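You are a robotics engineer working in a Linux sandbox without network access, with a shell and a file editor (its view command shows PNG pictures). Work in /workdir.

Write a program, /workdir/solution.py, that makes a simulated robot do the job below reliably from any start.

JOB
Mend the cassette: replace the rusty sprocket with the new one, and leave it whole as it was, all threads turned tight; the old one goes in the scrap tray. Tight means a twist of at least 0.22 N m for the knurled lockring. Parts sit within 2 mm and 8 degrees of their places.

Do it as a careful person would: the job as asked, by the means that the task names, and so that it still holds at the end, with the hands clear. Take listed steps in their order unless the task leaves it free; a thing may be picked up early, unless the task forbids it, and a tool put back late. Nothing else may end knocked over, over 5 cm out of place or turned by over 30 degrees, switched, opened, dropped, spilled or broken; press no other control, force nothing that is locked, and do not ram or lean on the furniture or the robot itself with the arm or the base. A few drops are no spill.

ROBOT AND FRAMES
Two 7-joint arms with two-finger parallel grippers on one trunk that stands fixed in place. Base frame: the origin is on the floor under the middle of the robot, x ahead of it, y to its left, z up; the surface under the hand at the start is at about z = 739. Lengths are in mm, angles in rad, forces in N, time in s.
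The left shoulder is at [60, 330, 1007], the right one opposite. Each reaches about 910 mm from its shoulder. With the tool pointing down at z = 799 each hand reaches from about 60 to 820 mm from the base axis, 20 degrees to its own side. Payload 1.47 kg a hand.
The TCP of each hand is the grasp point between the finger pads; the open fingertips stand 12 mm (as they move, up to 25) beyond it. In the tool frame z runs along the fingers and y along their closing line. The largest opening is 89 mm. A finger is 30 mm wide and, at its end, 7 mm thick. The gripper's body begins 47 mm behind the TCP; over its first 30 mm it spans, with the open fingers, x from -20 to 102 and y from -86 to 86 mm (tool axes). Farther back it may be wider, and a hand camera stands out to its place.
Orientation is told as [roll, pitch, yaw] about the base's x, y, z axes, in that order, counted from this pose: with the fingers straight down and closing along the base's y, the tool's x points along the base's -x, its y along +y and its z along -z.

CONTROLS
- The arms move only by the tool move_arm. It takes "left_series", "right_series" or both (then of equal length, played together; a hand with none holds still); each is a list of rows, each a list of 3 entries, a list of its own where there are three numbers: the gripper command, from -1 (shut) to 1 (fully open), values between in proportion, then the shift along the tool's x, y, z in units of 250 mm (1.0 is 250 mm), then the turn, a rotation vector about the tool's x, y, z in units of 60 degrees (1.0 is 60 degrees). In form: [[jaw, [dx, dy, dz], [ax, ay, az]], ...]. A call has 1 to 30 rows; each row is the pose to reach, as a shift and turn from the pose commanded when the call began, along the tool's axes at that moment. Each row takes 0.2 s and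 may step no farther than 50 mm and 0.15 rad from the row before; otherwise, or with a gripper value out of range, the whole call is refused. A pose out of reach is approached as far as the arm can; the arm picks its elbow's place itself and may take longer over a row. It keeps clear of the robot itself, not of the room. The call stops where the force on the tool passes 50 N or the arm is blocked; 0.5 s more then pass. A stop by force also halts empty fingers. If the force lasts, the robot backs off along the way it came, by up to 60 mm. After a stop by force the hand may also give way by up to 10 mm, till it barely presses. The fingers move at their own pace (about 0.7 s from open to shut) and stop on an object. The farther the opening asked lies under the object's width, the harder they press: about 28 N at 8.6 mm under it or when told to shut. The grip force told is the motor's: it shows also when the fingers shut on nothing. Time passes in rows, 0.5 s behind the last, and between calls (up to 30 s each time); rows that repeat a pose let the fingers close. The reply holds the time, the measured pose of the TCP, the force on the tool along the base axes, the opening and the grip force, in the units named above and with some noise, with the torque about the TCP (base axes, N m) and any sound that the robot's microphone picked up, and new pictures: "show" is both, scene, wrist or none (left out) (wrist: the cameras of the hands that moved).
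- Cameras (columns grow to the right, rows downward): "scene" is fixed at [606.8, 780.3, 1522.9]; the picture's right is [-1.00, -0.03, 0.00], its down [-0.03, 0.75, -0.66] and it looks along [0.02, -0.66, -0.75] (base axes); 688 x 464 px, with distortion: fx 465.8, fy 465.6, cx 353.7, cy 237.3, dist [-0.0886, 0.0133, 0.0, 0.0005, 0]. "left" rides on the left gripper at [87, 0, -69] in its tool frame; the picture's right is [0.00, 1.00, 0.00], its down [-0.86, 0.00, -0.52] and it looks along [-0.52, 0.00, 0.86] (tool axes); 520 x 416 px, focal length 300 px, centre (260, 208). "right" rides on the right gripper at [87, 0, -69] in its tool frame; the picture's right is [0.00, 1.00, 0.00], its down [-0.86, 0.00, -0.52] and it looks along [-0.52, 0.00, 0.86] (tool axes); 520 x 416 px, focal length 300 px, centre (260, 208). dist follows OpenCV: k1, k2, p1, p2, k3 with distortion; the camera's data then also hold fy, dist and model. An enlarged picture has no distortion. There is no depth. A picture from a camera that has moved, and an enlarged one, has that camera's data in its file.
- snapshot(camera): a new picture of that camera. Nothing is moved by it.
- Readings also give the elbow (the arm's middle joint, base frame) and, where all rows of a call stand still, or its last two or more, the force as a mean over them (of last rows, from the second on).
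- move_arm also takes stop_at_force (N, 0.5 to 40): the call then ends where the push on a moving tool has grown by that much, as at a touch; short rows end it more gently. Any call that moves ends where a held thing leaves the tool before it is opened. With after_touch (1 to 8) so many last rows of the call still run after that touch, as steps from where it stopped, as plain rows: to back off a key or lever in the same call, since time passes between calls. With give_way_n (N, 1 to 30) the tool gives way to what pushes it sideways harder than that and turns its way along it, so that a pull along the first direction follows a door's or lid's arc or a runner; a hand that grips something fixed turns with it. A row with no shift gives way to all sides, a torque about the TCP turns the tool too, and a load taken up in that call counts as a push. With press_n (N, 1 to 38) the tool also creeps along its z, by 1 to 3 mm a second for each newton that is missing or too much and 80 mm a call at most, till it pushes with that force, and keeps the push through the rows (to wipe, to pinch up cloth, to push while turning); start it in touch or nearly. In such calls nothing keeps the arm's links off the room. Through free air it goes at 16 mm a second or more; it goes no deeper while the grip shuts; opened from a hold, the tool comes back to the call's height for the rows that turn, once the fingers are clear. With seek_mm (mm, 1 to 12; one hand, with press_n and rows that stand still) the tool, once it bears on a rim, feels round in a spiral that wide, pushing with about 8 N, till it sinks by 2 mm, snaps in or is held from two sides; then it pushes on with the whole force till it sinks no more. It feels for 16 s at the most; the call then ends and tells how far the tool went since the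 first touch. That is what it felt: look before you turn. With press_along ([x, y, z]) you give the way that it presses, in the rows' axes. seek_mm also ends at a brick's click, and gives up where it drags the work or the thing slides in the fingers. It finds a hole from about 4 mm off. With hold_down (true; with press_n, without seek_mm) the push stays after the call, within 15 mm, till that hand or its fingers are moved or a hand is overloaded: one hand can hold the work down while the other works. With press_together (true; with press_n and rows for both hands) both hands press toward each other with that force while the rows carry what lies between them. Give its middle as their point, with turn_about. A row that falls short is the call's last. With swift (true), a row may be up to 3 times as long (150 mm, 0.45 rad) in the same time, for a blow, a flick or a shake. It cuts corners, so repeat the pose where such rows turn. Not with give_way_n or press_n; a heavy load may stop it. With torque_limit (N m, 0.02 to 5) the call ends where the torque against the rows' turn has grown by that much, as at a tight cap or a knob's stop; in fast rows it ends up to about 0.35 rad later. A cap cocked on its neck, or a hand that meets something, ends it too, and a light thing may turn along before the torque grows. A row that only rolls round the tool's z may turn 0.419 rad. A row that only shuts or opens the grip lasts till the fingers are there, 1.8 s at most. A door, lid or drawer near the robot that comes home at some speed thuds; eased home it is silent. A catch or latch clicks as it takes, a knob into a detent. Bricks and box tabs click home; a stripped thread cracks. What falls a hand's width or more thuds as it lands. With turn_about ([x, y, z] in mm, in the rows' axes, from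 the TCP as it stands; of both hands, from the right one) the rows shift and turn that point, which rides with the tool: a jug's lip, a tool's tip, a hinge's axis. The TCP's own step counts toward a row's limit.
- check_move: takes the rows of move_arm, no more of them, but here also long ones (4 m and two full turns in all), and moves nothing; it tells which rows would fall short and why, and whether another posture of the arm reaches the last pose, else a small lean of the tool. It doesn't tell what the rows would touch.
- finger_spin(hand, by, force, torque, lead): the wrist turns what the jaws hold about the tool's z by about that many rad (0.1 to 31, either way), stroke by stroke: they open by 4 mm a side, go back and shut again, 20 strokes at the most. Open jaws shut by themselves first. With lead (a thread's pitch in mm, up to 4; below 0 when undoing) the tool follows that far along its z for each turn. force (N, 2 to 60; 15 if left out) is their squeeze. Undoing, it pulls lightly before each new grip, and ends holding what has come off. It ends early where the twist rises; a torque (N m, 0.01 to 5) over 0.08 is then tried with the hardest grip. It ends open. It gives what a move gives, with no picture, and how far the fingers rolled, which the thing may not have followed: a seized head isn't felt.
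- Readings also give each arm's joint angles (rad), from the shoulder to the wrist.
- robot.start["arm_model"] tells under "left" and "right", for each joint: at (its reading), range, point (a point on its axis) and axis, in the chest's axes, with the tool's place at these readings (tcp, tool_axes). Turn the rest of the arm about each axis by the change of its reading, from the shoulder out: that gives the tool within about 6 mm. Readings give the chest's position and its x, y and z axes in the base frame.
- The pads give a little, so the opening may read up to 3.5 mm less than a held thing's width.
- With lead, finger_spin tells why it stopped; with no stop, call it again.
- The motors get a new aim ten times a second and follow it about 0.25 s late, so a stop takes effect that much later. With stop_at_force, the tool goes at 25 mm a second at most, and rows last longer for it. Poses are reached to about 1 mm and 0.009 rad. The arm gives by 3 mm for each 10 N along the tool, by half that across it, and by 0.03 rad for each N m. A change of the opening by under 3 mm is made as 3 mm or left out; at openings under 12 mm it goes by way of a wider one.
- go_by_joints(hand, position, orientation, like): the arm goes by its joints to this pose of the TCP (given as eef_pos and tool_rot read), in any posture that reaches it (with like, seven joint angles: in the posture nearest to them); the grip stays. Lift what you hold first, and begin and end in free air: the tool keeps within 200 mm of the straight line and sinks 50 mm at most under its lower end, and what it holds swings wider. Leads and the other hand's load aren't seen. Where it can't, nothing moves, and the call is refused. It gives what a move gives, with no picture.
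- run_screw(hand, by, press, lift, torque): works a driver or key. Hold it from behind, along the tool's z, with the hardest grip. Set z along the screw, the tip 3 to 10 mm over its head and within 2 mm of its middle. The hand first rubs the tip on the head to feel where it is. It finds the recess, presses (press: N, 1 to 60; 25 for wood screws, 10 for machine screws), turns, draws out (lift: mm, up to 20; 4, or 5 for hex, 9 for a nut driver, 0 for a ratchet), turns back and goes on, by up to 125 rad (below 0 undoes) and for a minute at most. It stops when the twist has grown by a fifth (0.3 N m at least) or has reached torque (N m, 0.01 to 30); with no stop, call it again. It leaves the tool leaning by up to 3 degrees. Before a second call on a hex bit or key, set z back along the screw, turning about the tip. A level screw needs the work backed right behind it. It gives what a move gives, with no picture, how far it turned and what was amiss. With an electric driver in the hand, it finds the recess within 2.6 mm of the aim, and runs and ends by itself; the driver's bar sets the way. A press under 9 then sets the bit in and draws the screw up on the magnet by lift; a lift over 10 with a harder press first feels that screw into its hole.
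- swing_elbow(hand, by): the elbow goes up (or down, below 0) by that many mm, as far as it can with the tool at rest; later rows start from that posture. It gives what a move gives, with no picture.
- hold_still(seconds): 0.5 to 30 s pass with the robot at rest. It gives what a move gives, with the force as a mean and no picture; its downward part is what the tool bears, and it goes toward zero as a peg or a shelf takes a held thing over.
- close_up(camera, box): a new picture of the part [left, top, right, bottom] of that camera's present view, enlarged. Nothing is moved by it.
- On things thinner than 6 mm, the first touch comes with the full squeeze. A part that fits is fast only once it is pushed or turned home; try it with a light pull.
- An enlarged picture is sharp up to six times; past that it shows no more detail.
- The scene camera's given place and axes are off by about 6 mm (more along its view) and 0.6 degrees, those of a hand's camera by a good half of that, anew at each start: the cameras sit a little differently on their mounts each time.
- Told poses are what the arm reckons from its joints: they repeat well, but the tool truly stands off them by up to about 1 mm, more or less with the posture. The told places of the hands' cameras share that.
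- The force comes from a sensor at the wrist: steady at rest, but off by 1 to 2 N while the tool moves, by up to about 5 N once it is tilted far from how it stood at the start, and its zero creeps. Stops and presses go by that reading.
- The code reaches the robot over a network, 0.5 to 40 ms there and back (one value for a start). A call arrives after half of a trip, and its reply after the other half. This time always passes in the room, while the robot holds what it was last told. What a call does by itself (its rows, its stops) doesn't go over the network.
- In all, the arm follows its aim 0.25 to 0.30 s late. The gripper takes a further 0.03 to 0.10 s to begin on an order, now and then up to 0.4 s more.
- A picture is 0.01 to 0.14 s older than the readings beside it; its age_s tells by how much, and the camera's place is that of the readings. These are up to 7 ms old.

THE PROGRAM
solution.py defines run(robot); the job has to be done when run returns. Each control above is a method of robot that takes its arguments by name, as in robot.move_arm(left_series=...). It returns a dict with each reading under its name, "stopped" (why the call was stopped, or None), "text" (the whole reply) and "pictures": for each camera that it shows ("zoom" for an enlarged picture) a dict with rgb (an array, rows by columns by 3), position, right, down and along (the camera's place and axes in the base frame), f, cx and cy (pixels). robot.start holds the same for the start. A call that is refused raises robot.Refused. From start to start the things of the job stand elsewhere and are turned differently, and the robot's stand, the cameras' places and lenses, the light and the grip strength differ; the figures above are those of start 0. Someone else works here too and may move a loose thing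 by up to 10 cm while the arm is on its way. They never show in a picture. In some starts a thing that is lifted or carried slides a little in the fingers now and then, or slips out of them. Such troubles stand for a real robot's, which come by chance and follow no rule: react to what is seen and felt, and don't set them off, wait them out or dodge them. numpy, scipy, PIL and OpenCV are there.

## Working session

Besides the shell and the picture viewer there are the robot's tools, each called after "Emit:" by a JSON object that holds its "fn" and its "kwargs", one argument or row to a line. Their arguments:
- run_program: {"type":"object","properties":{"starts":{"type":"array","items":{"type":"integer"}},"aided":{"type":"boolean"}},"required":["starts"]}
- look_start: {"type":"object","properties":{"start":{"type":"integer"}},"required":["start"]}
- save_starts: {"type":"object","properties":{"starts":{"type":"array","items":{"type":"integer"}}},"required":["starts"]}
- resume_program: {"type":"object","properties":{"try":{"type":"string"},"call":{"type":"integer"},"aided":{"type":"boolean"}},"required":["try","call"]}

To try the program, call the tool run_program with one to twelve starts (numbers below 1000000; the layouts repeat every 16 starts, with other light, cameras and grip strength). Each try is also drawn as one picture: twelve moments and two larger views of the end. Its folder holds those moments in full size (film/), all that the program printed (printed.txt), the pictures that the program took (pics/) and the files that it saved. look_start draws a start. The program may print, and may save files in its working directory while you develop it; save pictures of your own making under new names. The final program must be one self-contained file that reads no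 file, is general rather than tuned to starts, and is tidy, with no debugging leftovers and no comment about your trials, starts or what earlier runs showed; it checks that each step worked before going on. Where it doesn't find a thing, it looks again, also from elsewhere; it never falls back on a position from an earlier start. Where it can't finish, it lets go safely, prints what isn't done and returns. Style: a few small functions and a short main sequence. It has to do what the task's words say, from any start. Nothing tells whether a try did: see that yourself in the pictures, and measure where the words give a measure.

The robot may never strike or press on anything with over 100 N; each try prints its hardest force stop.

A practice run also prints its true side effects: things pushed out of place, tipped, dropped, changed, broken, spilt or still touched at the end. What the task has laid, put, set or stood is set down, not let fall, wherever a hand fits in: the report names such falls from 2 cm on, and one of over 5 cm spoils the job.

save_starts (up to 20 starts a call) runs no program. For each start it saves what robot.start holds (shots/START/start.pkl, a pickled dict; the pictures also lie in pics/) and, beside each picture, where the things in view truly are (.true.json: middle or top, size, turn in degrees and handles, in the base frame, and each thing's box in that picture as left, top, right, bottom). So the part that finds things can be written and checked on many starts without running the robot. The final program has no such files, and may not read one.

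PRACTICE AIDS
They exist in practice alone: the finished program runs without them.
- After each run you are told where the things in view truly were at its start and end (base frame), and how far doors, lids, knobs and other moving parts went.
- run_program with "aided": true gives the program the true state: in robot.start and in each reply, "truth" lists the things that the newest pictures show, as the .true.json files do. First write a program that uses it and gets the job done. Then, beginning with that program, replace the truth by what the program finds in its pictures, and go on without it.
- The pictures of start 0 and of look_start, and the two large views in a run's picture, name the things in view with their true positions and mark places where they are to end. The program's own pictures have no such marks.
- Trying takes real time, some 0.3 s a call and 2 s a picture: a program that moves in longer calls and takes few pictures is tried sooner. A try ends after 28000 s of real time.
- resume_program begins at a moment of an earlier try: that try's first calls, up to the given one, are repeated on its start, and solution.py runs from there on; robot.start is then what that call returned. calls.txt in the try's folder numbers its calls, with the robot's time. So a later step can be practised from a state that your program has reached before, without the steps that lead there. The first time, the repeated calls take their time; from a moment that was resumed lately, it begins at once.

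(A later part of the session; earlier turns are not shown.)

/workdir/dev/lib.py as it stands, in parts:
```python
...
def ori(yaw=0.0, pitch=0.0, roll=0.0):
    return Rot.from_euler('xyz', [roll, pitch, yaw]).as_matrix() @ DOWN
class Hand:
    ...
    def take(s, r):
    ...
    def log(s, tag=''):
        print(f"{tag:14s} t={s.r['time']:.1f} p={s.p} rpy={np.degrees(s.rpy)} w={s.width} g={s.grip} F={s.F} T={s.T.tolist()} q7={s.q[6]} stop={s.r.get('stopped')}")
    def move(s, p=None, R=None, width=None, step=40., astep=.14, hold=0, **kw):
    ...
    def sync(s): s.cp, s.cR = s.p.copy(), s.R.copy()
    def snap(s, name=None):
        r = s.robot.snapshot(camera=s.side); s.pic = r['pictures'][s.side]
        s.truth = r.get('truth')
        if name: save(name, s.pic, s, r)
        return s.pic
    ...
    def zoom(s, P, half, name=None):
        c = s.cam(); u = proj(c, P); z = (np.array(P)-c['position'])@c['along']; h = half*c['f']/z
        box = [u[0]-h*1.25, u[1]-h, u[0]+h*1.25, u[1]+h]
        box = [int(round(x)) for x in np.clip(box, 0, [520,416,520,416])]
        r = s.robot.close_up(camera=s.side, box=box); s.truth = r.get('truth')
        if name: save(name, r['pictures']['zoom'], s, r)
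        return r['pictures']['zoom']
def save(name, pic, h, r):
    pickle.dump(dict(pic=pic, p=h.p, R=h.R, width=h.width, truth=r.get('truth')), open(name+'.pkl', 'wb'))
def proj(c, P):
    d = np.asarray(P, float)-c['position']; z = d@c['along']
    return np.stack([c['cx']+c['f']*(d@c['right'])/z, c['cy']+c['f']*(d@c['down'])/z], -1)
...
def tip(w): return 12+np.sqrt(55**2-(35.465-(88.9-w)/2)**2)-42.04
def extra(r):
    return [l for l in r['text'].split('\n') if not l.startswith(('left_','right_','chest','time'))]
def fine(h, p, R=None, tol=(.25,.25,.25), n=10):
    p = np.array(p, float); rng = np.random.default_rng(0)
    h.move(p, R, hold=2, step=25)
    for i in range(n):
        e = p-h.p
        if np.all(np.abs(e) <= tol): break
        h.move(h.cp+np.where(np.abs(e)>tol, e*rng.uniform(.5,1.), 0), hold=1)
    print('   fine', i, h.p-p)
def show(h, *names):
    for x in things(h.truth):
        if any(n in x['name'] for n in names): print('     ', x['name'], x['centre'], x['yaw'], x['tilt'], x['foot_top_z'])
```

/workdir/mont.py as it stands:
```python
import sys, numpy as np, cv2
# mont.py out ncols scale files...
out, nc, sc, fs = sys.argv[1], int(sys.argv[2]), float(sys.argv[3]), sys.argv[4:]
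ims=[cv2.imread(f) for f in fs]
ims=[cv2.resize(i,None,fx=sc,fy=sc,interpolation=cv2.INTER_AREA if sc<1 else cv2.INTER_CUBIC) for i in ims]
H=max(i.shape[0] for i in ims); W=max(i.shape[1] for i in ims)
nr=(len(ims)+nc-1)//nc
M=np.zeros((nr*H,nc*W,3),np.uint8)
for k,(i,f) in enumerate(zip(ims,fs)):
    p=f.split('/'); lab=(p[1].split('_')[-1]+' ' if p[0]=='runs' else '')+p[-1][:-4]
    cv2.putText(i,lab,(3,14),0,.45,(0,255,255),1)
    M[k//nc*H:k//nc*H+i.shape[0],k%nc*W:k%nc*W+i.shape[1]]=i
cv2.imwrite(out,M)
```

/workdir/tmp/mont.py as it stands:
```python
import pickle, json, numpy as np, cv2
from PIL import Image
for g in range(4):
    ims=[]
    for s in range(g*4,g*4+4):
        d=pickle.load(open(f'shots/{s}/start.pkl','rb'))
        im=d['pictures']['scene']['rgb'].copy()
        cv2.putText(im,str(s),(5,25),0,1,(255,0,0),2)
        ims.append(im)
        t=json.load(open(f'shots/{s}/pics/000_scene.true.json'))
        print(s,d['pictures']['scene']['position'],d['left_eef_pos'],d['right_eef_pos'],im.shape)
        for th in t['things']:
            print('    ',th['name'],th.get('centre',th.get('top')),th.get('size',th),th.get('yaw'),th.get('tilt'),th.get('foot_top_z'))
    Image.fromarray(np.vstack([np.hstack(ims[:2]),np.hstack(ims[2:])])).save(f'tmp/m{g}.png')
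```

View /workdir/tmp/a.png

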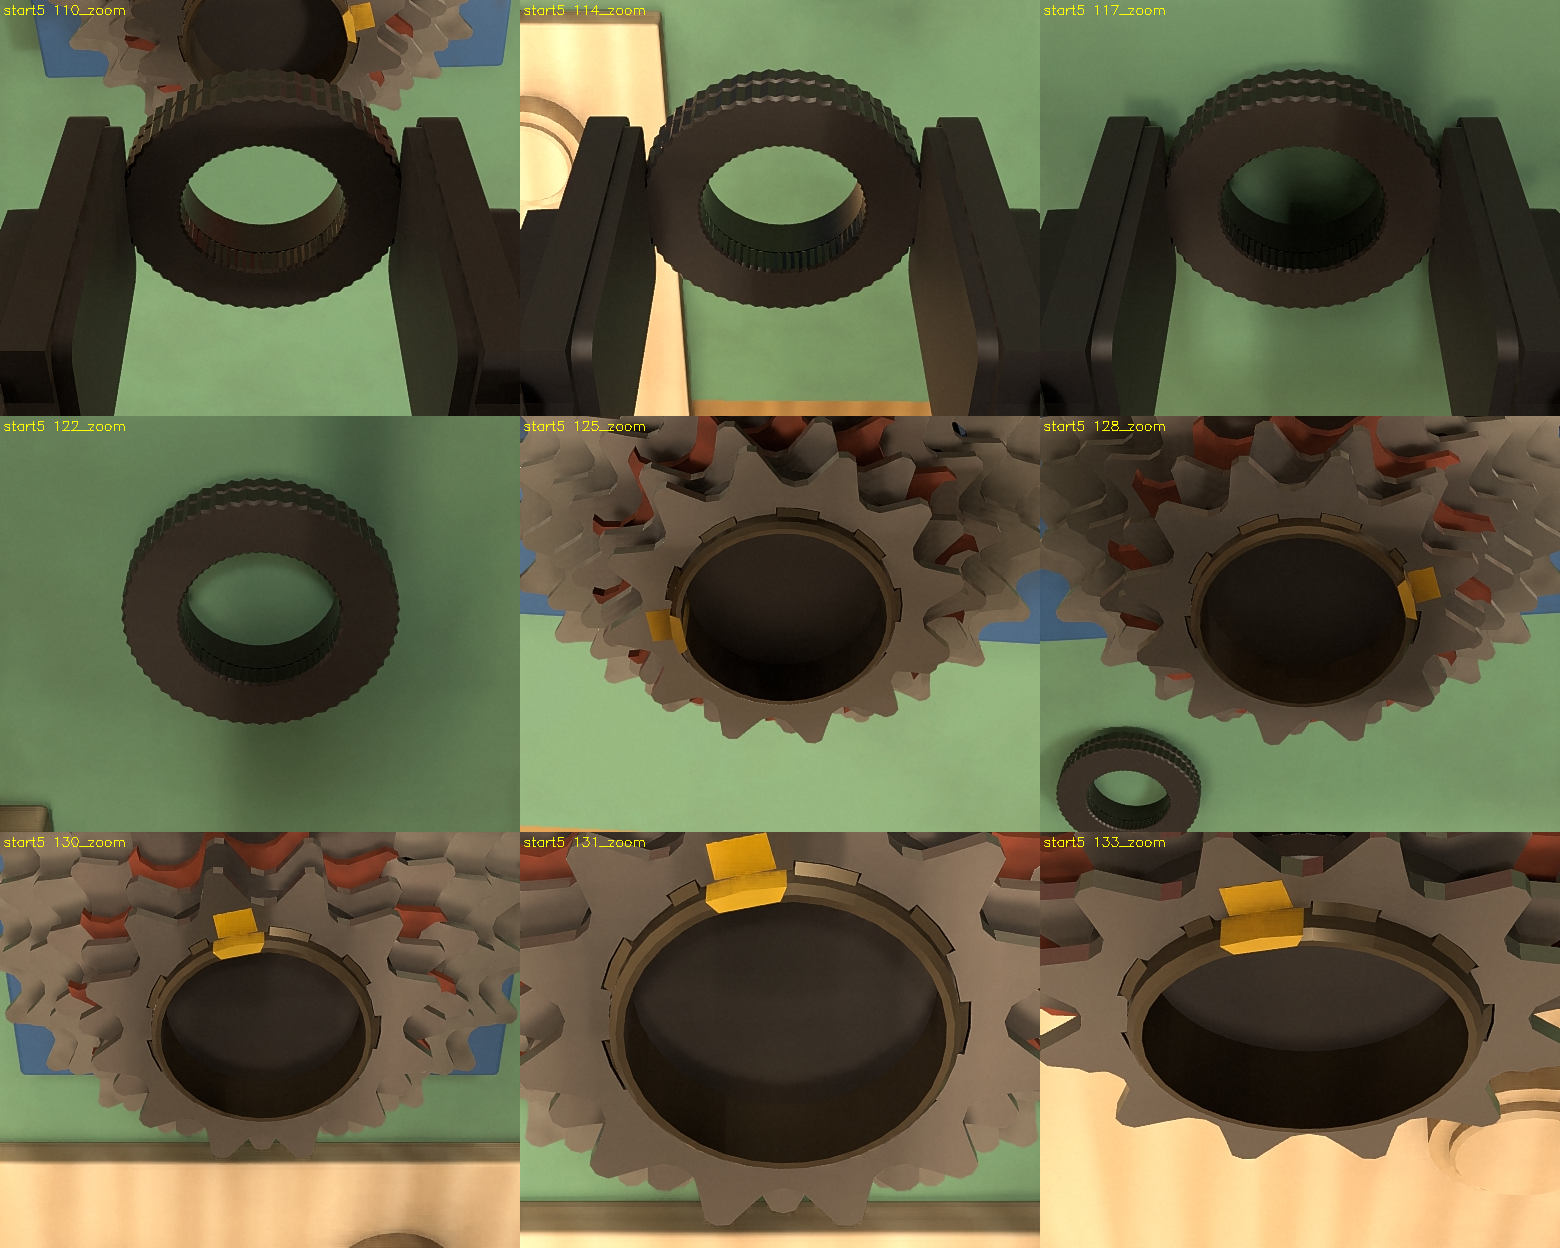

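```bash
cd /workdir; R=runs/005_start5; python3 mont.py tmp/a.png 5 .6 $(ls $R/pics/*zoom.png | head -5); cat > tmp/c1.py <<'E'
import sys; sys.path.insert(0,'dev')
from lib import *
from scipy.optimize import least_squares
from scipy.ndimage import map_coordinates, gaussian_filter
def fix(c, d):
    A = np.stack([c['right'],c['down'],c['along']],1); B = A@Rot.from_rotvec(d[3:]).as_matrix()
    return dict(c, position=c['position']+A@d[:3], right=B[:,0], down=B[:,1], along=B[:,2])
def back(c, uv, z):
    r = c['along']+(uv[...,:1]-c['cx'])/c['f']*c['right']+(uv[...,1:]-c['cy'])/c['f']*c['down']
    return c['position']+r*((z-c['position'][2])/r[...,2:])
V=[pickle.load(open(f'runs/005_start5/calz{k}.pkl','rb')) for k in range(5)]+[pickle.load(open(f'runs/002_start5/{k}.pkl','rb')) for k in 'd']+[pickle.load(open(f'runs/003_start5/{k}.pkl','rb')) for k in 'ab']
x=np.array([681,86,843,11.5,0,0,0,0,0,0.])
t=np.linspace(0,2*np.pi,180,endpoint=False); U=np.stack([np.cos(t),np.sin(t),0*t],1)
for w in (4,1.5,.8):
    E=[]
    for v in V:
        c=fix(v['pic'],x[4:]); g=gaussian_filter(np.log(v['pic']['rgb'].mean(2)+8),1.2)
        s=np.arange(-w,w,.04); P=x[:3]+U[:,None]*(x[3]+s)[None,:,None]; uv=proj(c,P)
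        I=map_coordinates(g,[uv[...,1]-.5,uv[...,0]-.5],order=1); d=np.gradient(gaussian_filter(I,(0,2)),axis=1); k=d.argmax(1)
        E.append(uv[np.arange(len(k)),k])
    def res(x, split=False):
        o=[np.linalg.norm((back(fix(v['pic'],x[4:]),e,x[2])-x[:3]),axis=1)-x[3] for v,e in zip(V,E)]
        if split: return o
        return np.concatenate(o+[x[4:7]/3*1.,x[7:]/.006*1.,[(x[2]-843)*10]])
    x=least_squares(res,x,loss='soft_l1',f_scale=.2,x_scale=[1]*7+[.01]*3).x
    print(x[:7],np.degrees(x[7:]))
for o in res(x,True):
    m=np.abs(o)<.5
    print(np.linalg.lstsq(np.c_[U[:,:2],np.ones(180)][m],o[m],rcond=None)[0], np.std(o[m]).round(2), m.mean())
np.save('tmp/cal5.npy',x)
f=pickle.load(open('runs/002_start5/f.pkl','rb'))
print(back(fix(f['pic'],x[4:]),np.array([[260,157.],[144,171],[35,187],[273,248],[176,259]]),764))
v=V[0]; print(v['R'].T@(v['pic']['position']-v['p']), v['R'].T@v['pic']['along'])
E
python3 tmp/c1.py
```

```text
[680.92  85.89 843.    11.9    1.13   1.04  -1.22] [0.04 0.06 0.06]
[680.92  85.93 843.    11.9    1.09   1.1   -1.13] [0.05 0.07 0.05]
[680.92  85.93 843.    11.92   1.08   0.99  -1.32] [0.01 0.07 0.05]
[ 0.04 -0.04  0.09] 0.13 0.9777777777777777
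[-0.04  0.06 -0.03] 0.11 1.0
[ 0.01 -0.07 -0.07] 0.11 0.9944444444444445
[-0.06  0.01 -0.03] 0.13 0.9944444444444445
[ 0.11 -0.    0.13] 0.16 0.6944444444444444
[-0.12  0.1  -0.05] 0.16 0.9833333333333333
[ 0.09 -0.18 -0.04] 0.19 0.9555555555555556
[ 0.    0.12 -0.05] 0.12 0.9333333333333333
[[592.58 414.5  764.  ]
 [604.19 323.05 764.  ]
 [618.25 231.62 764.  ]
 [681.41 426.4  764.  ]
 [694.53 335.1  764.  ]]
[ 86.6   -1.41 -68.97] [-0.52  0.    0.86]
```

View /workdir/tmp/a.png

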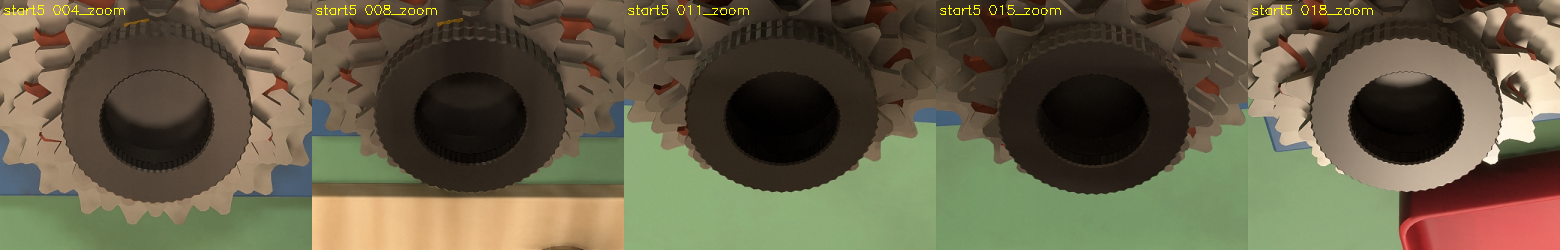

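```bash
cd /workdir; cat >> dev/lib.py <<'E'
def topview(h, P, yaw, half, name, dist=165):
    R = Rot.from_euler('z',yaw).as_matrix()@ori(0,.543)
    h.move(np.array(P)+[0,0,dist]-R@[86.6,-1.4,-69], R, hold=4); h.zoom(P, half, name)
E
cat > dev/e5.py <<'E'
def run(robot):
    h = Hand(robot); h.take(robot.hold_still(seconds=.5))
    C = np.array([680.95,85.9,843.]); yaw=np.radians(98)
    h.cp = np.array([681.2,85.8,893.]); h.cR = ori(yaw)
    parts = [('t12',50,835.3,0,3.6),('s1',40,833.4,0,2.6),('t13',54,830.4,6.92,3.6),('s2',40,828.5,0,2.6),('t14',58,825.5,12.86,3.6)]
    for k,(nm,w,top,dy,depth) in enumerate(parts):
        R = ori(yaw+np.radians(dy))
        h.move(C+[0,0,40], R, width=88, hold=3); h.zoom([C[0],C[1],top], 32, nm+'_on')
        h.move(width=w+6)
        z = top-depth+tip(w)
        h.move([C[0],C[1],z+4], hold=2)
        if nm[0]=='s':
            h.move([C[0],C[1],z-3], step=.5, stop_at_force=2); h.log('touch'); 
            h.move(h.cp-[0,0,1], hold=3); h.log('press'); print('surface', h.p[2]-tip(h.width))
            z = h.p[2]-tip(h.width)+tip(w)+.3
        fine(h,[C[0],C[1],z],R,n=4)
        h.move(width=0); h.log(nm+' grip'); h.zoom([C[0],C[1],top], 32, nm+'_grip')
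        h.move(h.cp+[0,0,20], step=2, stop_at_force=6); h.log('lift')
        h.move(h.cp+[0,0,15], hold=2); h.zoom(h.p-[0,0,20], 32, nm+'_held0')
        M = np.array([C[0]-140-(k%2)*70, C[1]-40-k*45, 743.])
        h.move([M[0],M[1],h.cp[2]], hold=2); h.zoom(h.p-[0,0,20], 32, nm+'_held'); h.log('carried')
        h.move(M+[0,0,tip(w)+8], hold=1); h.move(h.cp-[0,0,10], step=1, stop_at_force=3); h.log('set')
        h.move(width=w+10); h.move(h.cp+[0,0,25], width=88, hold=2); h.zoom(M+[0,0,2], 32, nm+'_mat'); show(h,'sprocket','spacer')
        topview(h, M+[0,0,2], yaw, w/2+3, nm+'_top')
        h.move([M[0],M[1],C[2]+60], R)
    h.move(C+[0,0,40], ori(yaw), hold=3); h.zoom(C-[0,0,14], 32, 'bare'); h.zoom(C-[0,0,10], 22, 'barez')
    topview(h, C-[0,0,5], yaw, 22, 'baretop')
    h.move(C+[0,0,50], ori(yaw))
    h.move(C+[0,-50,20], Rot.from_euler('z',yaw).as_matrix()@ori(0,-.6), hold=3); h.zoom(C-[0,0,14], 24, 'bareside')
    h.move(C+[0,0,60], ori(yaw))
    P = np.array([618.3,231.6,764]); N=np.array([593.5,414.7,762])
    h.move([P[0],P[1],h.cp[2]]); h.move(P+[0,0,35], hold=3); h.zoom(P, 28, 'peg'); topview(h, P, yaw, 25, 'pegtop')
    h.move(N+[0,0,40], ori(yaw+.87), hold=3); h.zoom(N, 32, 'new'); topview(h, N, yaw, 32, 'newtop')
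    h.move(N+[0,0,120], ori(yaw))
E
cat dev/lib.py dev/e5.py > solution.py
```

```text
(no output)
```

Emit:
{"fn": "resume_program", "kwargs": {
  "try": "005_start5",
  "call": 114,
  "aided": true
}}

```text
start 5: the program crashed; ended at 287 s after 135 calls; force stops 1, the hardest at 62 N; side effects: wc rest is still touched; picture: runs/006_start5/film.png
truly, at the start (base frame, mm): riveted sprocket cluster middle [681.0, 86.0, 811.0], turned -82.0 degrees; sixteen tooth sprocket middle [681.0, 86.0, 820.0], turned -82.0 degrees; new sprocket middle [594.0, 415.0, 761.0], turned -32.0 degrees; thirteen tooth sprocket middle [681.0, 86.0, 829.0], turned -82.0 degrees; spacer ring middle [681.0, 86.0, 832.0], turned -82.0 degrees; twelve tooth sprocket middle [681.0, 86.0, 834.0], turned -82.0 degrees; knurled lockring middle [681.0, 86.0, 838.0], turned -114.0 degrees; rusty sprocket middle [681.0, 86.0, 824.0], turned -82.0 degrees; scrap top [749.0, -67.0, 746.0], turned -79.0 degrees; sprocket board middle [652.0, 329.0, 753.0], turned -82.0 degrees; cassette stand middle [681.0, 86.0, 790.0], turned -82.0 degrees
truly, at the end (base frame, mm): riveted sprocket cluster middle [681.0, 86.0, 811.0], turned -82.0 degrees; sixteen tooth sprocket middle [681.0, 86.0, 820.0], turned -82.0 degrees; spacer ring middle [681.0, 86.0, 822.0], turned -82.0 degrees; new sprocket middle [555.0, 517.0, 761.0], turned -24.0 degrees; spacer ring middle [471.0, -89.0, 744.0], turned -82.0 degrees; thirteen tooth sprocket middle [541.0, -45.0, 744.0], turned -81.0 degrees; spacer ring middle [541.0, -45.0, 746.0], turned -81.0 degrees; twelve tooth sprocket middle [544.0, 40.0, 744.0], turned -82.0 degrees; knurled lockring middle [552.0, 126.0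, 748.0], turned -22.0 degrees; rusty sprocket middle [541.0, -135.0, 744.0], turned -82.0 degrees; scrap top [749.0, -67.0, 746.0], turned -79.0 degrees; sprocket board middle [624.0, 441.0, 753.0], turned -73.0 degrees; cassette stand middle [681.0, 86.0, 790.0], turned -82.0 degrees; red towel middle [606.0, 636.0, 759.0], its own corners [[644.0, 604.0, 744.0], [698.0, 663.0, 744.0], [516.0, 647.0, 744.0], [554.0, 545.0, 763.0]], 30% lying open; cassette leaflet middle [956.0, 160.0, 875.0], turned -78.0 degrees; scrap tray middle [749.0, -67.0, 757.0], turned -79.0 degrees
.0, 811.0] -82.0 0 [804.0, 819.0]
      sixteen tooth sprocket [681.0, 86.0, 820.0] -82.0 0 [819.0, 821.0]
      new sprocket [594.0, 415.0, 761.0] -32.0 0 [760.0, 762.0]
      spacer ring [471.0, -89.0, 744.0] -82.0 0 [743.0, 746.0]
      thirteen tooth sprocket [541.0, -45.0, 744.0] -81.0 0 [743.0, 744.0]
      spacer ring [541.0, -45.0, 746.0] -81.0 0 [744.0, 748.0]
      twelve tooth sprocket [544.0, 40.0, 744.0] -82.0 0 [743.0, 744.0]
      rusty sprocket [681.0, 86.0, 825.0] -82.0 0 [824.0, 826.0]
   fine 3 [-0.25  0.5   0.21]
t14 grip       t=253.6 p=[680.8  86.4 843.5] rpy=[  0.11  -0.11 110.47] w=60.1 g=28.1 F=[0.1 0.  0.2] T=[0.01, 0.02, -0.01] q7=-0.901 stop=None
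lift           t=256.2 p=[680.7  86.4 863.2] rpy=[  0.11  -0.11 110.47] w=60.1 g=28.1 F=[ 0.1 -0.3 -0.3] T=[0.05, 0.01, -0.02] q7=-0.897 stop=None
carried        t=259.7 p=[ 540.4 -133.8  877.8] rpy=[  0.11  -0.11 110.47] w=60.1 g=27.3 F=[ 0.2 -0.2  0. ] T=[0.03, 0.03, -0.02] q7=-0.487 stop=None
set            t=263.9 p=[ 541.  -134.2  763.9] rpy=[  0.     0.   110.47] w=60.1 g=27.7 F=[ 0.2 -0.5  1.4] T=[0.02, -0.03, -0.02] q7=-0.49 stop=None
      riveted sprocket cluster [681.0, 86.0, 811.0] -82.0 0 [804.0, 819.0]
      sixteen tooth sprocket [681.0, 86.0, 820.0] -82.0 0 [819.0, 821.0]
      new sprocket [594.0, 415.0, 761.0] -32.0 0 [760.0, 762.0]
      spacer ring [471.0, -89.0, 744.0] -82.0 0 [743.0, 746.0]
      thirteen tooth sprocket [541.0, -45.0, 744.0] -81.0 0 [743.0, 744.0]
      spacer ring [541.0, -45.0, 746.0] -81.0 0 [744.0, 748.0]
      twelve tooth sprocket [544.0, 40.0, 744.0] -82.0 0 [743.0, 744.0]
      rusty sprocket [541.0, -135.0, 744.0] -82.0 0 [743.0, 744.0]
Traceback (most recent call last):
  File "solution.py", line 118, in run
    h.move(N+[0,0,40], ori(yaw+.87), hold=3); h.zoom(N, 32, 'new'); topview(h, N, yaw, 32, 'newtop')
                                              ~~~~~~^^^^^^^^^^^^^^
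  File "solution.py", line 53, in zoom
    r = s.robot.close_up(camera=s.side, box=box); s.truth = r.get('truth')
Refused: the box must be [left, top, right, bottom]
```

```bash
cd /workdir; R=$(ls -d runs/* | tail -1); grep -v -e cluster -e sixteen -e 'new spr' $R/printed.txt | cut -c1-150; tail -2 $R/calls.txt; cat > pm.py <<'E'
import sys, pickle, cv2, numpy as np
out,nc,sc,R=sys.argv[1],int(sys.argv[2]),float(sys.argv[3]),sys.argv[4]
ims=[]
for n in sys.argv[5:]:
    i=cv2.resize(pickle.load(open(f'{R}/{n}.pkl','rb'))['pic']['rgb'][...,::-1].copy(),None,fx=sc,fy=sc,interpolation=cv2.INTER_AREA); cv2.putText(i,n,(3,14),0,.45,(0,255,255),1); ims.append(i)
H=max(i.shape[0] for i in ims); W=max(i.shape[1] for i in ims); M=np.zeros(((len(ims)+nc-1)//nc*H,nc*W,3),np.uint8)
for k,i in enumerate(ims): M[k//nc*H:k//nc*H+i.shape[0],k%nc*W:k%nc*W+i.shape[1]]=i
cv2.imwrite(out,M)
E
python3 pm.py tmp/a.png 5 .62 $R $(for p in t12 s1 t13 s2 t14; do echo ${p}_on ${p}_grip ${p}_held0 ${p}_held ${p}_top; done)
```

```text
   fine 3 [ 0.65  0.3  -0.08]
t12 grip       t=146.2 p=[681.4  86.1 855.3] rpy=[ 0.11 12.89 97.98] w=50.7 g=27.6 F=[-0.2 -0.1  2.2] T=[0.01, 0.04, -0.02] q7=-1.454 stop=None
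lift           t=148.8 p=[680.7  91.1 873.7] rpy=[ 0.11 12.89 97.98] w=50.7 g=27.6 F=[ 0.2 -0.1  0. ] T=[0.01, 0.01, -0.02] q7=-1.456 stop=None
carried        t=151.7 p=[539.9  68.2 889.7] rpy=[ 0.11 12.89 97.98] w=50.7 g=27.7 F=[ 0.1  0.  -0.1] T=[0.0, 0.01, -0.03] q7=-1.339 stop=None
set            t=155.5 p=[544.5  40.4 768.7] rpy=[ 0.11 12.89 97.98] w=50.7 g=27.3 F=[ 0.   0.  -0.2] T=[-0.01, 0.0, -0.02] q7=-1.496 stop=None
      thirteen tooth sprocket [681.0, 86.0, 830.0] -82.0 1 [828.0, 831.0]
      spacer ring [681.0, 86.0, 832.0] -82.0 1 [830.0, 834.0]
      twelve tooth sprocket [544.0, 40.0, 744.0] -82.0 0 [743.0, 744.0]
      rusty sprocket [681.0, 86.0, 825.0] -82.0 0 [824.0, 826.0]
      sprocket board [652.0, 329.0, 753.0] -82.0 0 [743.0, 764.0]
touch          t=167.9 p=[681.6 100.4 854.1] rpy=[ 0.11 13.24 98.09] w=46.3 g=0.2 F=[-0.2  0.2  0.8] T=[-0.03, 0.01, -0.02] q7=-1.454 stop=stopped in 
press          t=169.3 p=[681.6 100.4 854. ] rpy=[ 0.11 13.24 98.09] w=46.3 g=0.3 F=[ 0.3 -0.3  2.2] T=[0.01, 0.04, -0.02] q7=-1.454 stop=None
surface 830.89535986574
   fine 0 [ 0.05  0.1  -0.14]
s1 grip        t=172.2 p=[679.9  85.6 857.9] rpy=[ 0.   -0.17 97.92] w=35.9 g=27.9 F=[0.3 0.1 0.6] T=[-0.04, 0.07, -0.08] q7=-1.258 stop=stopped in ro
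lift           t=173.5 p=[679.6  85.5 859.4] rpy=[-0.29 -0.29 98.03] w=34.3 g=28.0 F=[-1.5  0.   1.6] T=[0.06, 0.03, -0.01] q7=-1.253 stop=stopped in 
carried        t=176.8 p=[471.2   1.7 874.2] rpy=[-0.23 -0.23 97.98] w=0.0 g=22.8 F=[ 0.3 -0.1 -0.2] T=[0.01, 0.03, -0.02] q7=-0.909 stop=None
set            t=180.8 p=[471.1   1.7 766.9] rpy=[-0.11 -0.23 97.98] w=0.0 g=22.5 F=[ 0.  -0.1  0.7] T=[0.01, 0.0, -0.01] q7=-1.021 stop=stopped in ro
      thirteen tooth sprocket [681.0, 86.0, 829.0] -82.0 0 [829.0, 830.0]
      spacer ring [681.0, 86.0, 832.0] -82.0 0 [830.0, 833.0]
      twelve tooth sprocket [544.0, 40.0, 744.0] -82.0 0 [743.0, 744.0]
      rusty sprocket [681.0, 86.0, 824.0] -82.0 0 [824.0, 825.0]
      sprocket board [652.0, 329.0, 753.0] -82.0 0 [743.0, 764.0]
   fine 3 [ 0.05 -0.2  -0.93]
t13 grip       t=197.4 p=[681.   85.8 848.6] rpy=[  0.29  -0.06 104.68] w=55.6 g=27.8 F=[ 0.1 -0.1  0. ] T=[0.04, -0.03, -0.03] q7=-1.105 stop=None
lift           t=200.0 p=[681.2  85.6 868.8] rpy=[  0.17  -0.06 104.68] w=55.6 g=27.5 F=[ 0.1  0.3 -0.2] T=[-0.04, 0.0, -0.02] q7=-1.096 stop=None
carried        t=203.1 p=[540.2 -44.4 883.5] rpy=[  0.29  -0.06 104.68] w=55.6 g=28.0 F=[ 0.  -0.2 -0.4] T=[0.04, 0.0, -0.03] q7=-0.81 stop=None
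set            t=207.3 p=[541.1 -44.5 764.7] rpy=[  0.17  -0.06 104.68] w=55.6 g=27.7 F=[0.  0.1 0.9] T=[0.0, -0.01, -0.02] q7=-0.843 stop=stopped in 
      thirteen tooth sprocket [541.0, -45.0, 744.0] -81.0 0 [743.0, 744.0]
      spacer ring [541.0, -45.0, 746.0] -81.0 0 [744.0, 748.0]
      twelve tooth sprocket [544.0, 40.0, 744.0] -82.0 0 [743.0, 744.0]
      rusty sprocket [681.0, 86.0, 825.0] -82.0 0 [824.0, 826.0]
      sprocket board [652.0, 329.0, 753.0] -82.0 0 [743.0, 764.0]
touch          t=221.3 p=[680.   86.  848.7] rpy=[ 0.    0.06 98.2 ] w=46.3 g=0.2 F=[ 0.2 -0.2  0.9] T=[0.04, 0.02, -0.02] q7=-1.159 stop=stopped in r
press          t=222.7 p=[680.   86.  848.7] rpy=[ 0.    0.06 98.2 ] w=46.3 g=0.2 F=[ 0.  -0.1  2.4] T=[0.04, 0.0, -0.02] q7=-1.159 stop=None
surface 825.5953598657401
   fine 2 [-0.25 -0.1  -0.14]
s2 grip        t=227.1 p=[680.7  85.8 849.6] rpy=[-0.11  0.06 98.2 ] w=40.3 g=27.6 F=[0.2 0.  0.1] T=[0.0, 0.02, -0.01] q7=-1.159 stop=None
lift           t=229.7 p=[680.6  85.8 869.7] rpy=[-0.11  0.06 98.2 ] w=40.3 g=28.0 F=[ 0.1  0.  -0.1] T=[0.01, 0.01, -0.03] q7=-1.154 stop=None
carried        t=233.1 p=[470.9 -88.4 884.4] rpy=[-0.11  0.06 98.2 ] w=40.3 g=27.6 F=[ 0.   0.  -0.1] T=[0.0, -0.02, -0.02] q7=-0.705 stop=None
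set            t=237.0 p=[471.  -89.1 766.8] rpy=[-0.11  0.06 98.2 ] w=40.3 g=27.7 F=[ 0.  -0.2  0.3] T=[0.03, 0.0, -0.02] q7=-0.724 stop=stopped in r
      spacer ring [471.0, -89.0, 744.0] -82.0 0 [743.0, 746.0]
      thirteen tooth sprocket [541.0, -45.0, 744.0] -81.0 0 [743.0, 744.0]
      spacer ring [541.0, -45.0, 746.0] -81.0 0 [744.0, 748.0]
      twelve tooth sprocket [544.0, 40.0, 744.0] -82.0 0 [743.0, 744.0]
      rusty sprocket [681.0, 86.0, 825.0] -82.0 0 [824.0, 826.0]
   fine 3 [-0.25  0.5   0.21]
t14 grip       t=253.6 p=[680.8  86.4 843.5] rpy=[  0.11  -0.11 110.47] w=60.1 g=28.1 F=[0.1 0.  0.2] T=[0.01, 0.02, -0.01] q7=-0.901 stop=None
lift           t=256.2 p=[680.7  86.4 863.2] rpy=[  0.11  -0.11 110.47] w=60.1 g=28.1 F=[ 0.1 -0.3 -0.3] T=[0.05, 0.01, -0.02] q7=-0.897 stop=None
carried        t=259.7 p=[ 540.4 -133.8  877.8] rpy=[  0.11  -0.11 110.47] w=60.1 g=27.3 F=[ 0.2 -0.2  0. ] T=[0.03, 0.03, -0.02] q7=-0.487 stop=None
set            t=263.9 p=[ 541.  -134.2  763.9] rpy=[  0.     0.   110.47] w=60.1 g=27.7 F=[ 0.2 -0.5  1.4] T=[0.02, -0.03, -0.02] q7=-0.49 stop=None
      spacer ring [471.0, -89.0, 744.0] -82.0 0 [743.0, 746.0]
      thirteen tooth sprocket [541.0, -45.0, 744.0] -81.0 0 [743.0, 744.0]
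      spacer ring [541.0, -45.0, 746.0] -81.0 0 [744.0, 748.0]
      twelve tooth sprocket [544.0, 40.0, 744.0] -82.0 0 [743.0, 744.0]
      rusty sprocket [541.0, -135.0, 744.0] -82.0 0 [743.0, 744.0]
Traceback (most recent call last):
  File "solution.py", line 118, in run
    h.move(N+[0,0,40], ori(yaw+.87), hold=3); h.zoom(N, 32, 'new'); topview(h, N, yaw, 32, 'newtop')
                                              ~~~~~~^^^^^^^^^^^^^^
  File "solution.py", line 53, in zoom
    r = s.robot.close_up(camera=s.side, box=box); s.truth = r.get('truth')
Refused: the box must be [left, top, right, bottom]
247 285.4 s close_up
248 287.1 s move_arm
```

View /workdir/tmp/a.png

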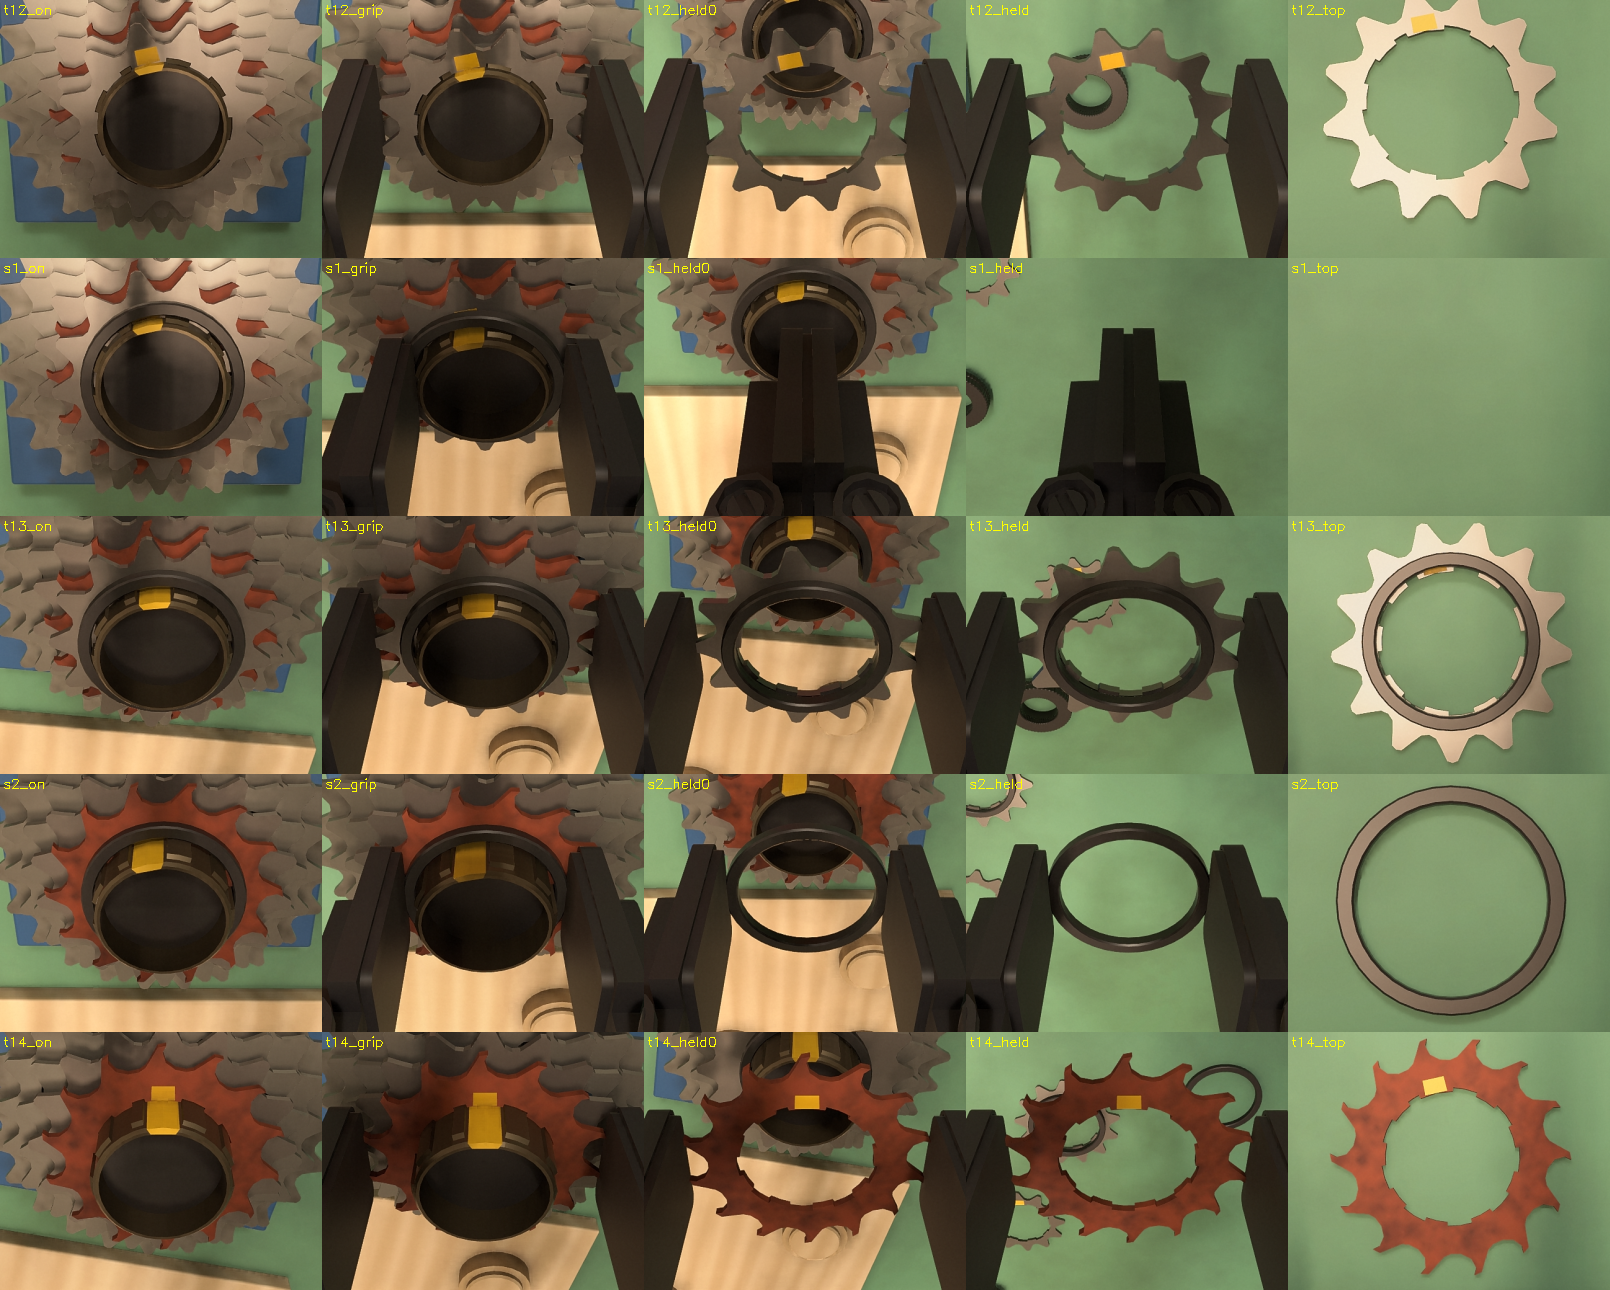

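```bash
cd /workdir; R=runs/006_start5; python3 pm.py tmp/a.png 3 1 $R bare barez baretop bareside peg pegtop; tail -22 $R/calls.txt; tail -8 runs/005_start5/calls.txt
cat > dev/e6.py <<'E'
def run(robot):
    print(robot.start['text'])
E
cat dev/lib.py dev/e6.py > solution.py
```

```text
227 263.9 s move_arm
228 264.8 s move_arm
229 265.9 s move_arm
230 265.9 s close_up
231 268.3 s move_arm
232 268.3 s close_up
233 270.0 s move_arm
234 272.5 s move_arm
235 272.5 s close_up
236 272.5 s close_up
237 274.7 s move_arm
238 274.7 s close_up
239 276.0 s move_arm
240 277.3 s move_arm
241 277.3 s close_up
242 278.9 s move_arm
243 281.0 s move_arm
244 283.3 s move_arm
245 283.3 s close_up
246 285.4 s move_arm
247 285.4 s close_up
248 287.1 s move_arm
107 129.1 s move_arm
108 129.2 s close_up
109 132.5 s move_arm
110 132.5 s close_up
111 132.5 s close_up
112 133.8 s move_arm
113 133.8 s close_up
114 135.3 s move_arm
```

View /workdir/tmp/a.png

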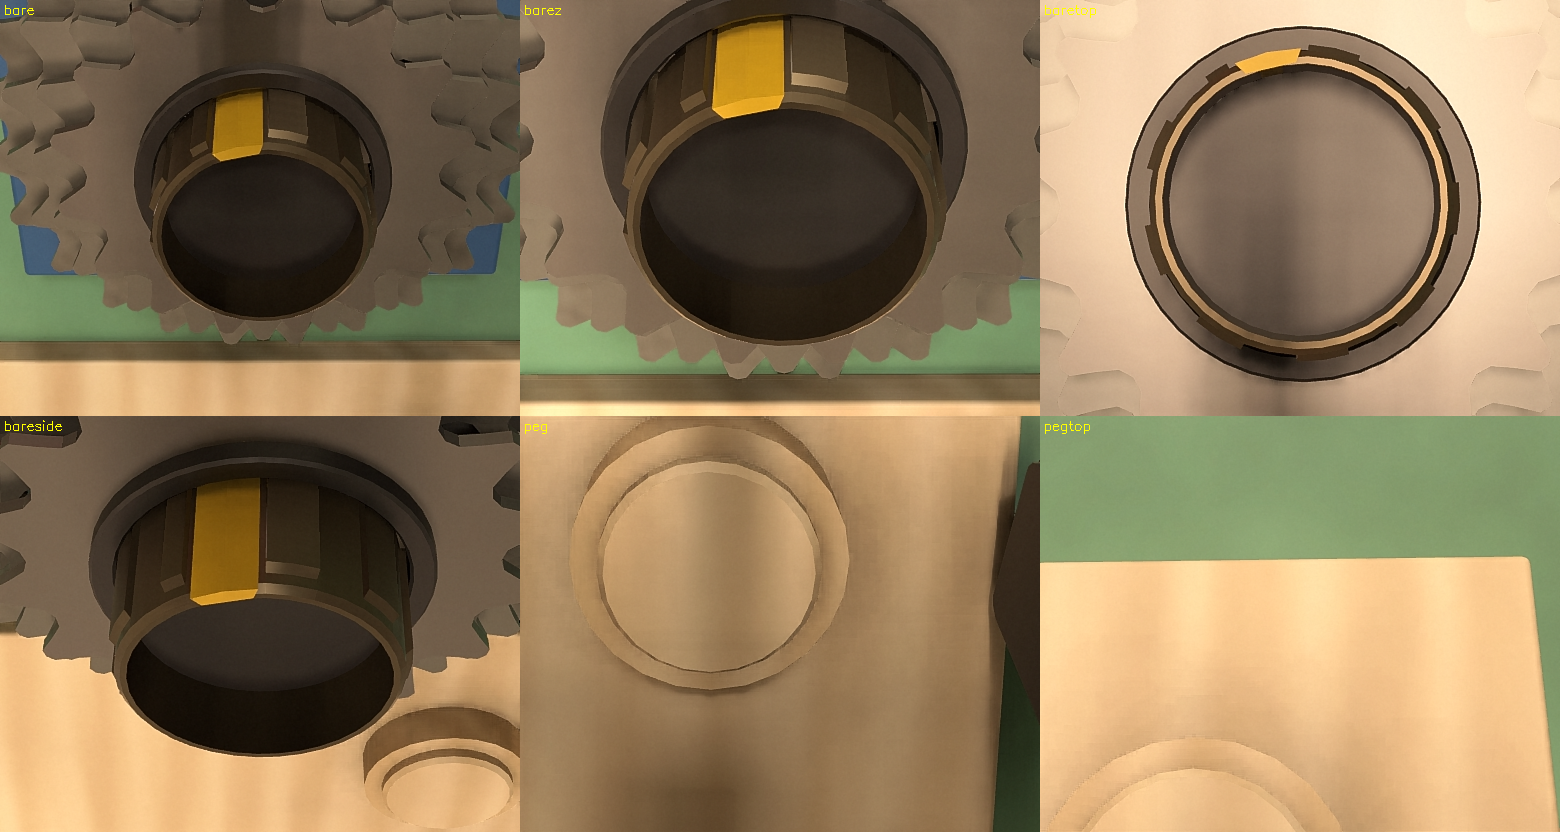

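Emit:
{"fn": "resume_program", "kwargs": {
  "try": "005_start5",
  "call": 114,
  "aided": true
}}

```text
start 5: the program ran to its end; ended at 135 s after 0 calls; force stops 0; side effects: none; picture: runs/007_start5/film.png
truly, at the start (base frame, mm): riveted sprocket cluster middle [681.0, 86.0, 811.0], turned -82.0 degrees; sixteen tooth sprocket middle [681.0, 86.0, 820.0], turned -82.0 degrees; new sprocket middle [594.0, 415.0, 761.0], turned -32.0 degrees; thirteen tooth sprocket middle [681.0, 86.0, 829.0], turned -82.0 degrees; spacer ring middle [681.0, 86.0, 832.0], turned -82.0 degrees; twelve tooth sprocket middle [681.0, 86.0, 834.0], turned -82.0 degrees; knurled lockring middle [681.0, 86.0, 838.0], turned -114.0 degrees; rusty sprocket middle [681.0, 86.0, 824.0], turned -82.0 degrees; scrap top [749.0, -67.0, 746.0], turned -79.0 degrees; sprocket board middle [652.0, 329.0, 753.0], turned -82.0 degrees; cassette stand middle [681.0, 86.0, 790.0], turned -82.0 degrees
truly, at the end (base frame, mm): riveted sprocket cluster middle [681.0, 86.0, 811.0], turned -82.0 degrees; sixteen tooth sprocket middle [681.0, 86.0, 820.0], turned -82.0 degrees; new sprocket middle [594.0, 415.0, 761.0], turned -32.0 degrees; thirteen tooth sprocket middle [681.0, 86.0, 829.0], turned -82.0 degrees; spacer ring middle [681.0, 86.0, 832.0], turned -82.0 degrees; twelve tooth sprocket middle [681.0, 86.0, 834.0], turned -82.0 degrees; knurled lockring middle [552.0, 126.0, 748.0], turned -22.0 degrees; rusty sprocket middle [681.0, 86.0, 824.0], turned -82.0 degrees; scrap top [749.0, -67.0, 746.0], turned -79.0 degrees; cassette stand middle [681.0, 86.0, 790.0], turned -82.0 degrees; scrap tray middle [749.0, -67.0, 757.0], turned -79.0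 degrees; sprocket board middle [652.0, 329.0, 753.0], turned -82.0 degrees; cassette leaflet middle [956.0, 160.0, 875.0], turned -78.0 degrees
time: 135.3
left_eef_pos: [679.5, 106.1, 889.1]
left_tool_rot: [0.002, 0.227, 1.707]
left_wrist_force: [-0.3, -0.4, -0.6]
left_torque: [0.02, -0.02, -0.01]
left_width: 88.4
left_grasp_force: 0.0
left_joint angles: [0.67, 0.726, -0.565, 1.36, 0.644, 1.136, -1.471]
left_elbow: [256.0, 211.0, 1196.9]
right_eef_pos: [353.1, -169.6, 1114.7]
right_tool_rot: [0.002, 0.0, 0.0]
right_wrist_force: [0.5, 0.2, 0.2]
right_torque: [-0.04, 0.08, 0.0]
right_width: 88.9
right_grasp_force: 0.1
right_joint angles: [1.065, -0.527, -0.401, 2.059, -0.195, 1.573, -2.428]
right_elbow: [26.9, -431.8, 1285.1]
left joints allow a turn about the tool's z of: [1.745, -4.712]
chest position: [0.0, -0.2, 1007.1]
chest axes: [[1.0, 0.0, 0.0], [0.0, 1.0, 0.0001], [0.0, -0.0001, 1.0]]
```

```bash
cd /workdir; cat > dev/e6.py <<'E'
def run(robot):
    robot.start = robot.hold_still(seconds=.5)
    h = Hand(robot); h.log()
    C = np.array([680.95,85.9,843.]); yaw=np.radians(98)
    h.move(C+[0,-40,25], Rot.from_euler('z',yaw).as_matrix()@ori(0,-.5), hold=3); h.log('tilt'); print(extra(h.r))
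    h.take(robot.hold_still(seconds=.5)); h.log(); h.take(robot.hold_still(seconds=.5)); h.log(); h.sync()
    h.move(C+[0,0,50], ori(yaw), hold=2); h.log('back'); print(extra(h.r)); h.sync()
    h.move(C+[0,0,30], ori(yaw), hold=2, width=57); h.log('back')
    z = 835.3-3.5+tip(50)
    for a in np.arange(-3,34,3):
        h.move([C[0],C[1],z], ori(yaw+np.radians(a)), width=57, step=10, hold=1)
        h.move(width=0); print(a, round(np.degrees(h.rpy[2])-98,1), h.width, h.F, h.T); h.move(width=57)
    h.move([C[0],C[1],z], ori(yaw), hold=1); h.move(width=0)
    for d in (0.5,1,1.5,2,3,4,0):
        h.move([C[0],C[1]+0,z]+np.array([-d,0,0]), hold=2); h.log('push%.1f'%d)
    h.snap(); show(h,'stand','twelve')
    for a in (1,2,3,4,2,0,-1,-2,-3,-4,0):
        h.move(R=ori(yaw+np.radians(a)), hold=2); h.log('twist%d'%a)
    h.snap(); show(h,'stand','twelve')
E
cat dev/lib.py dev/e6.py > solution.py
```

```text
(no output)
```

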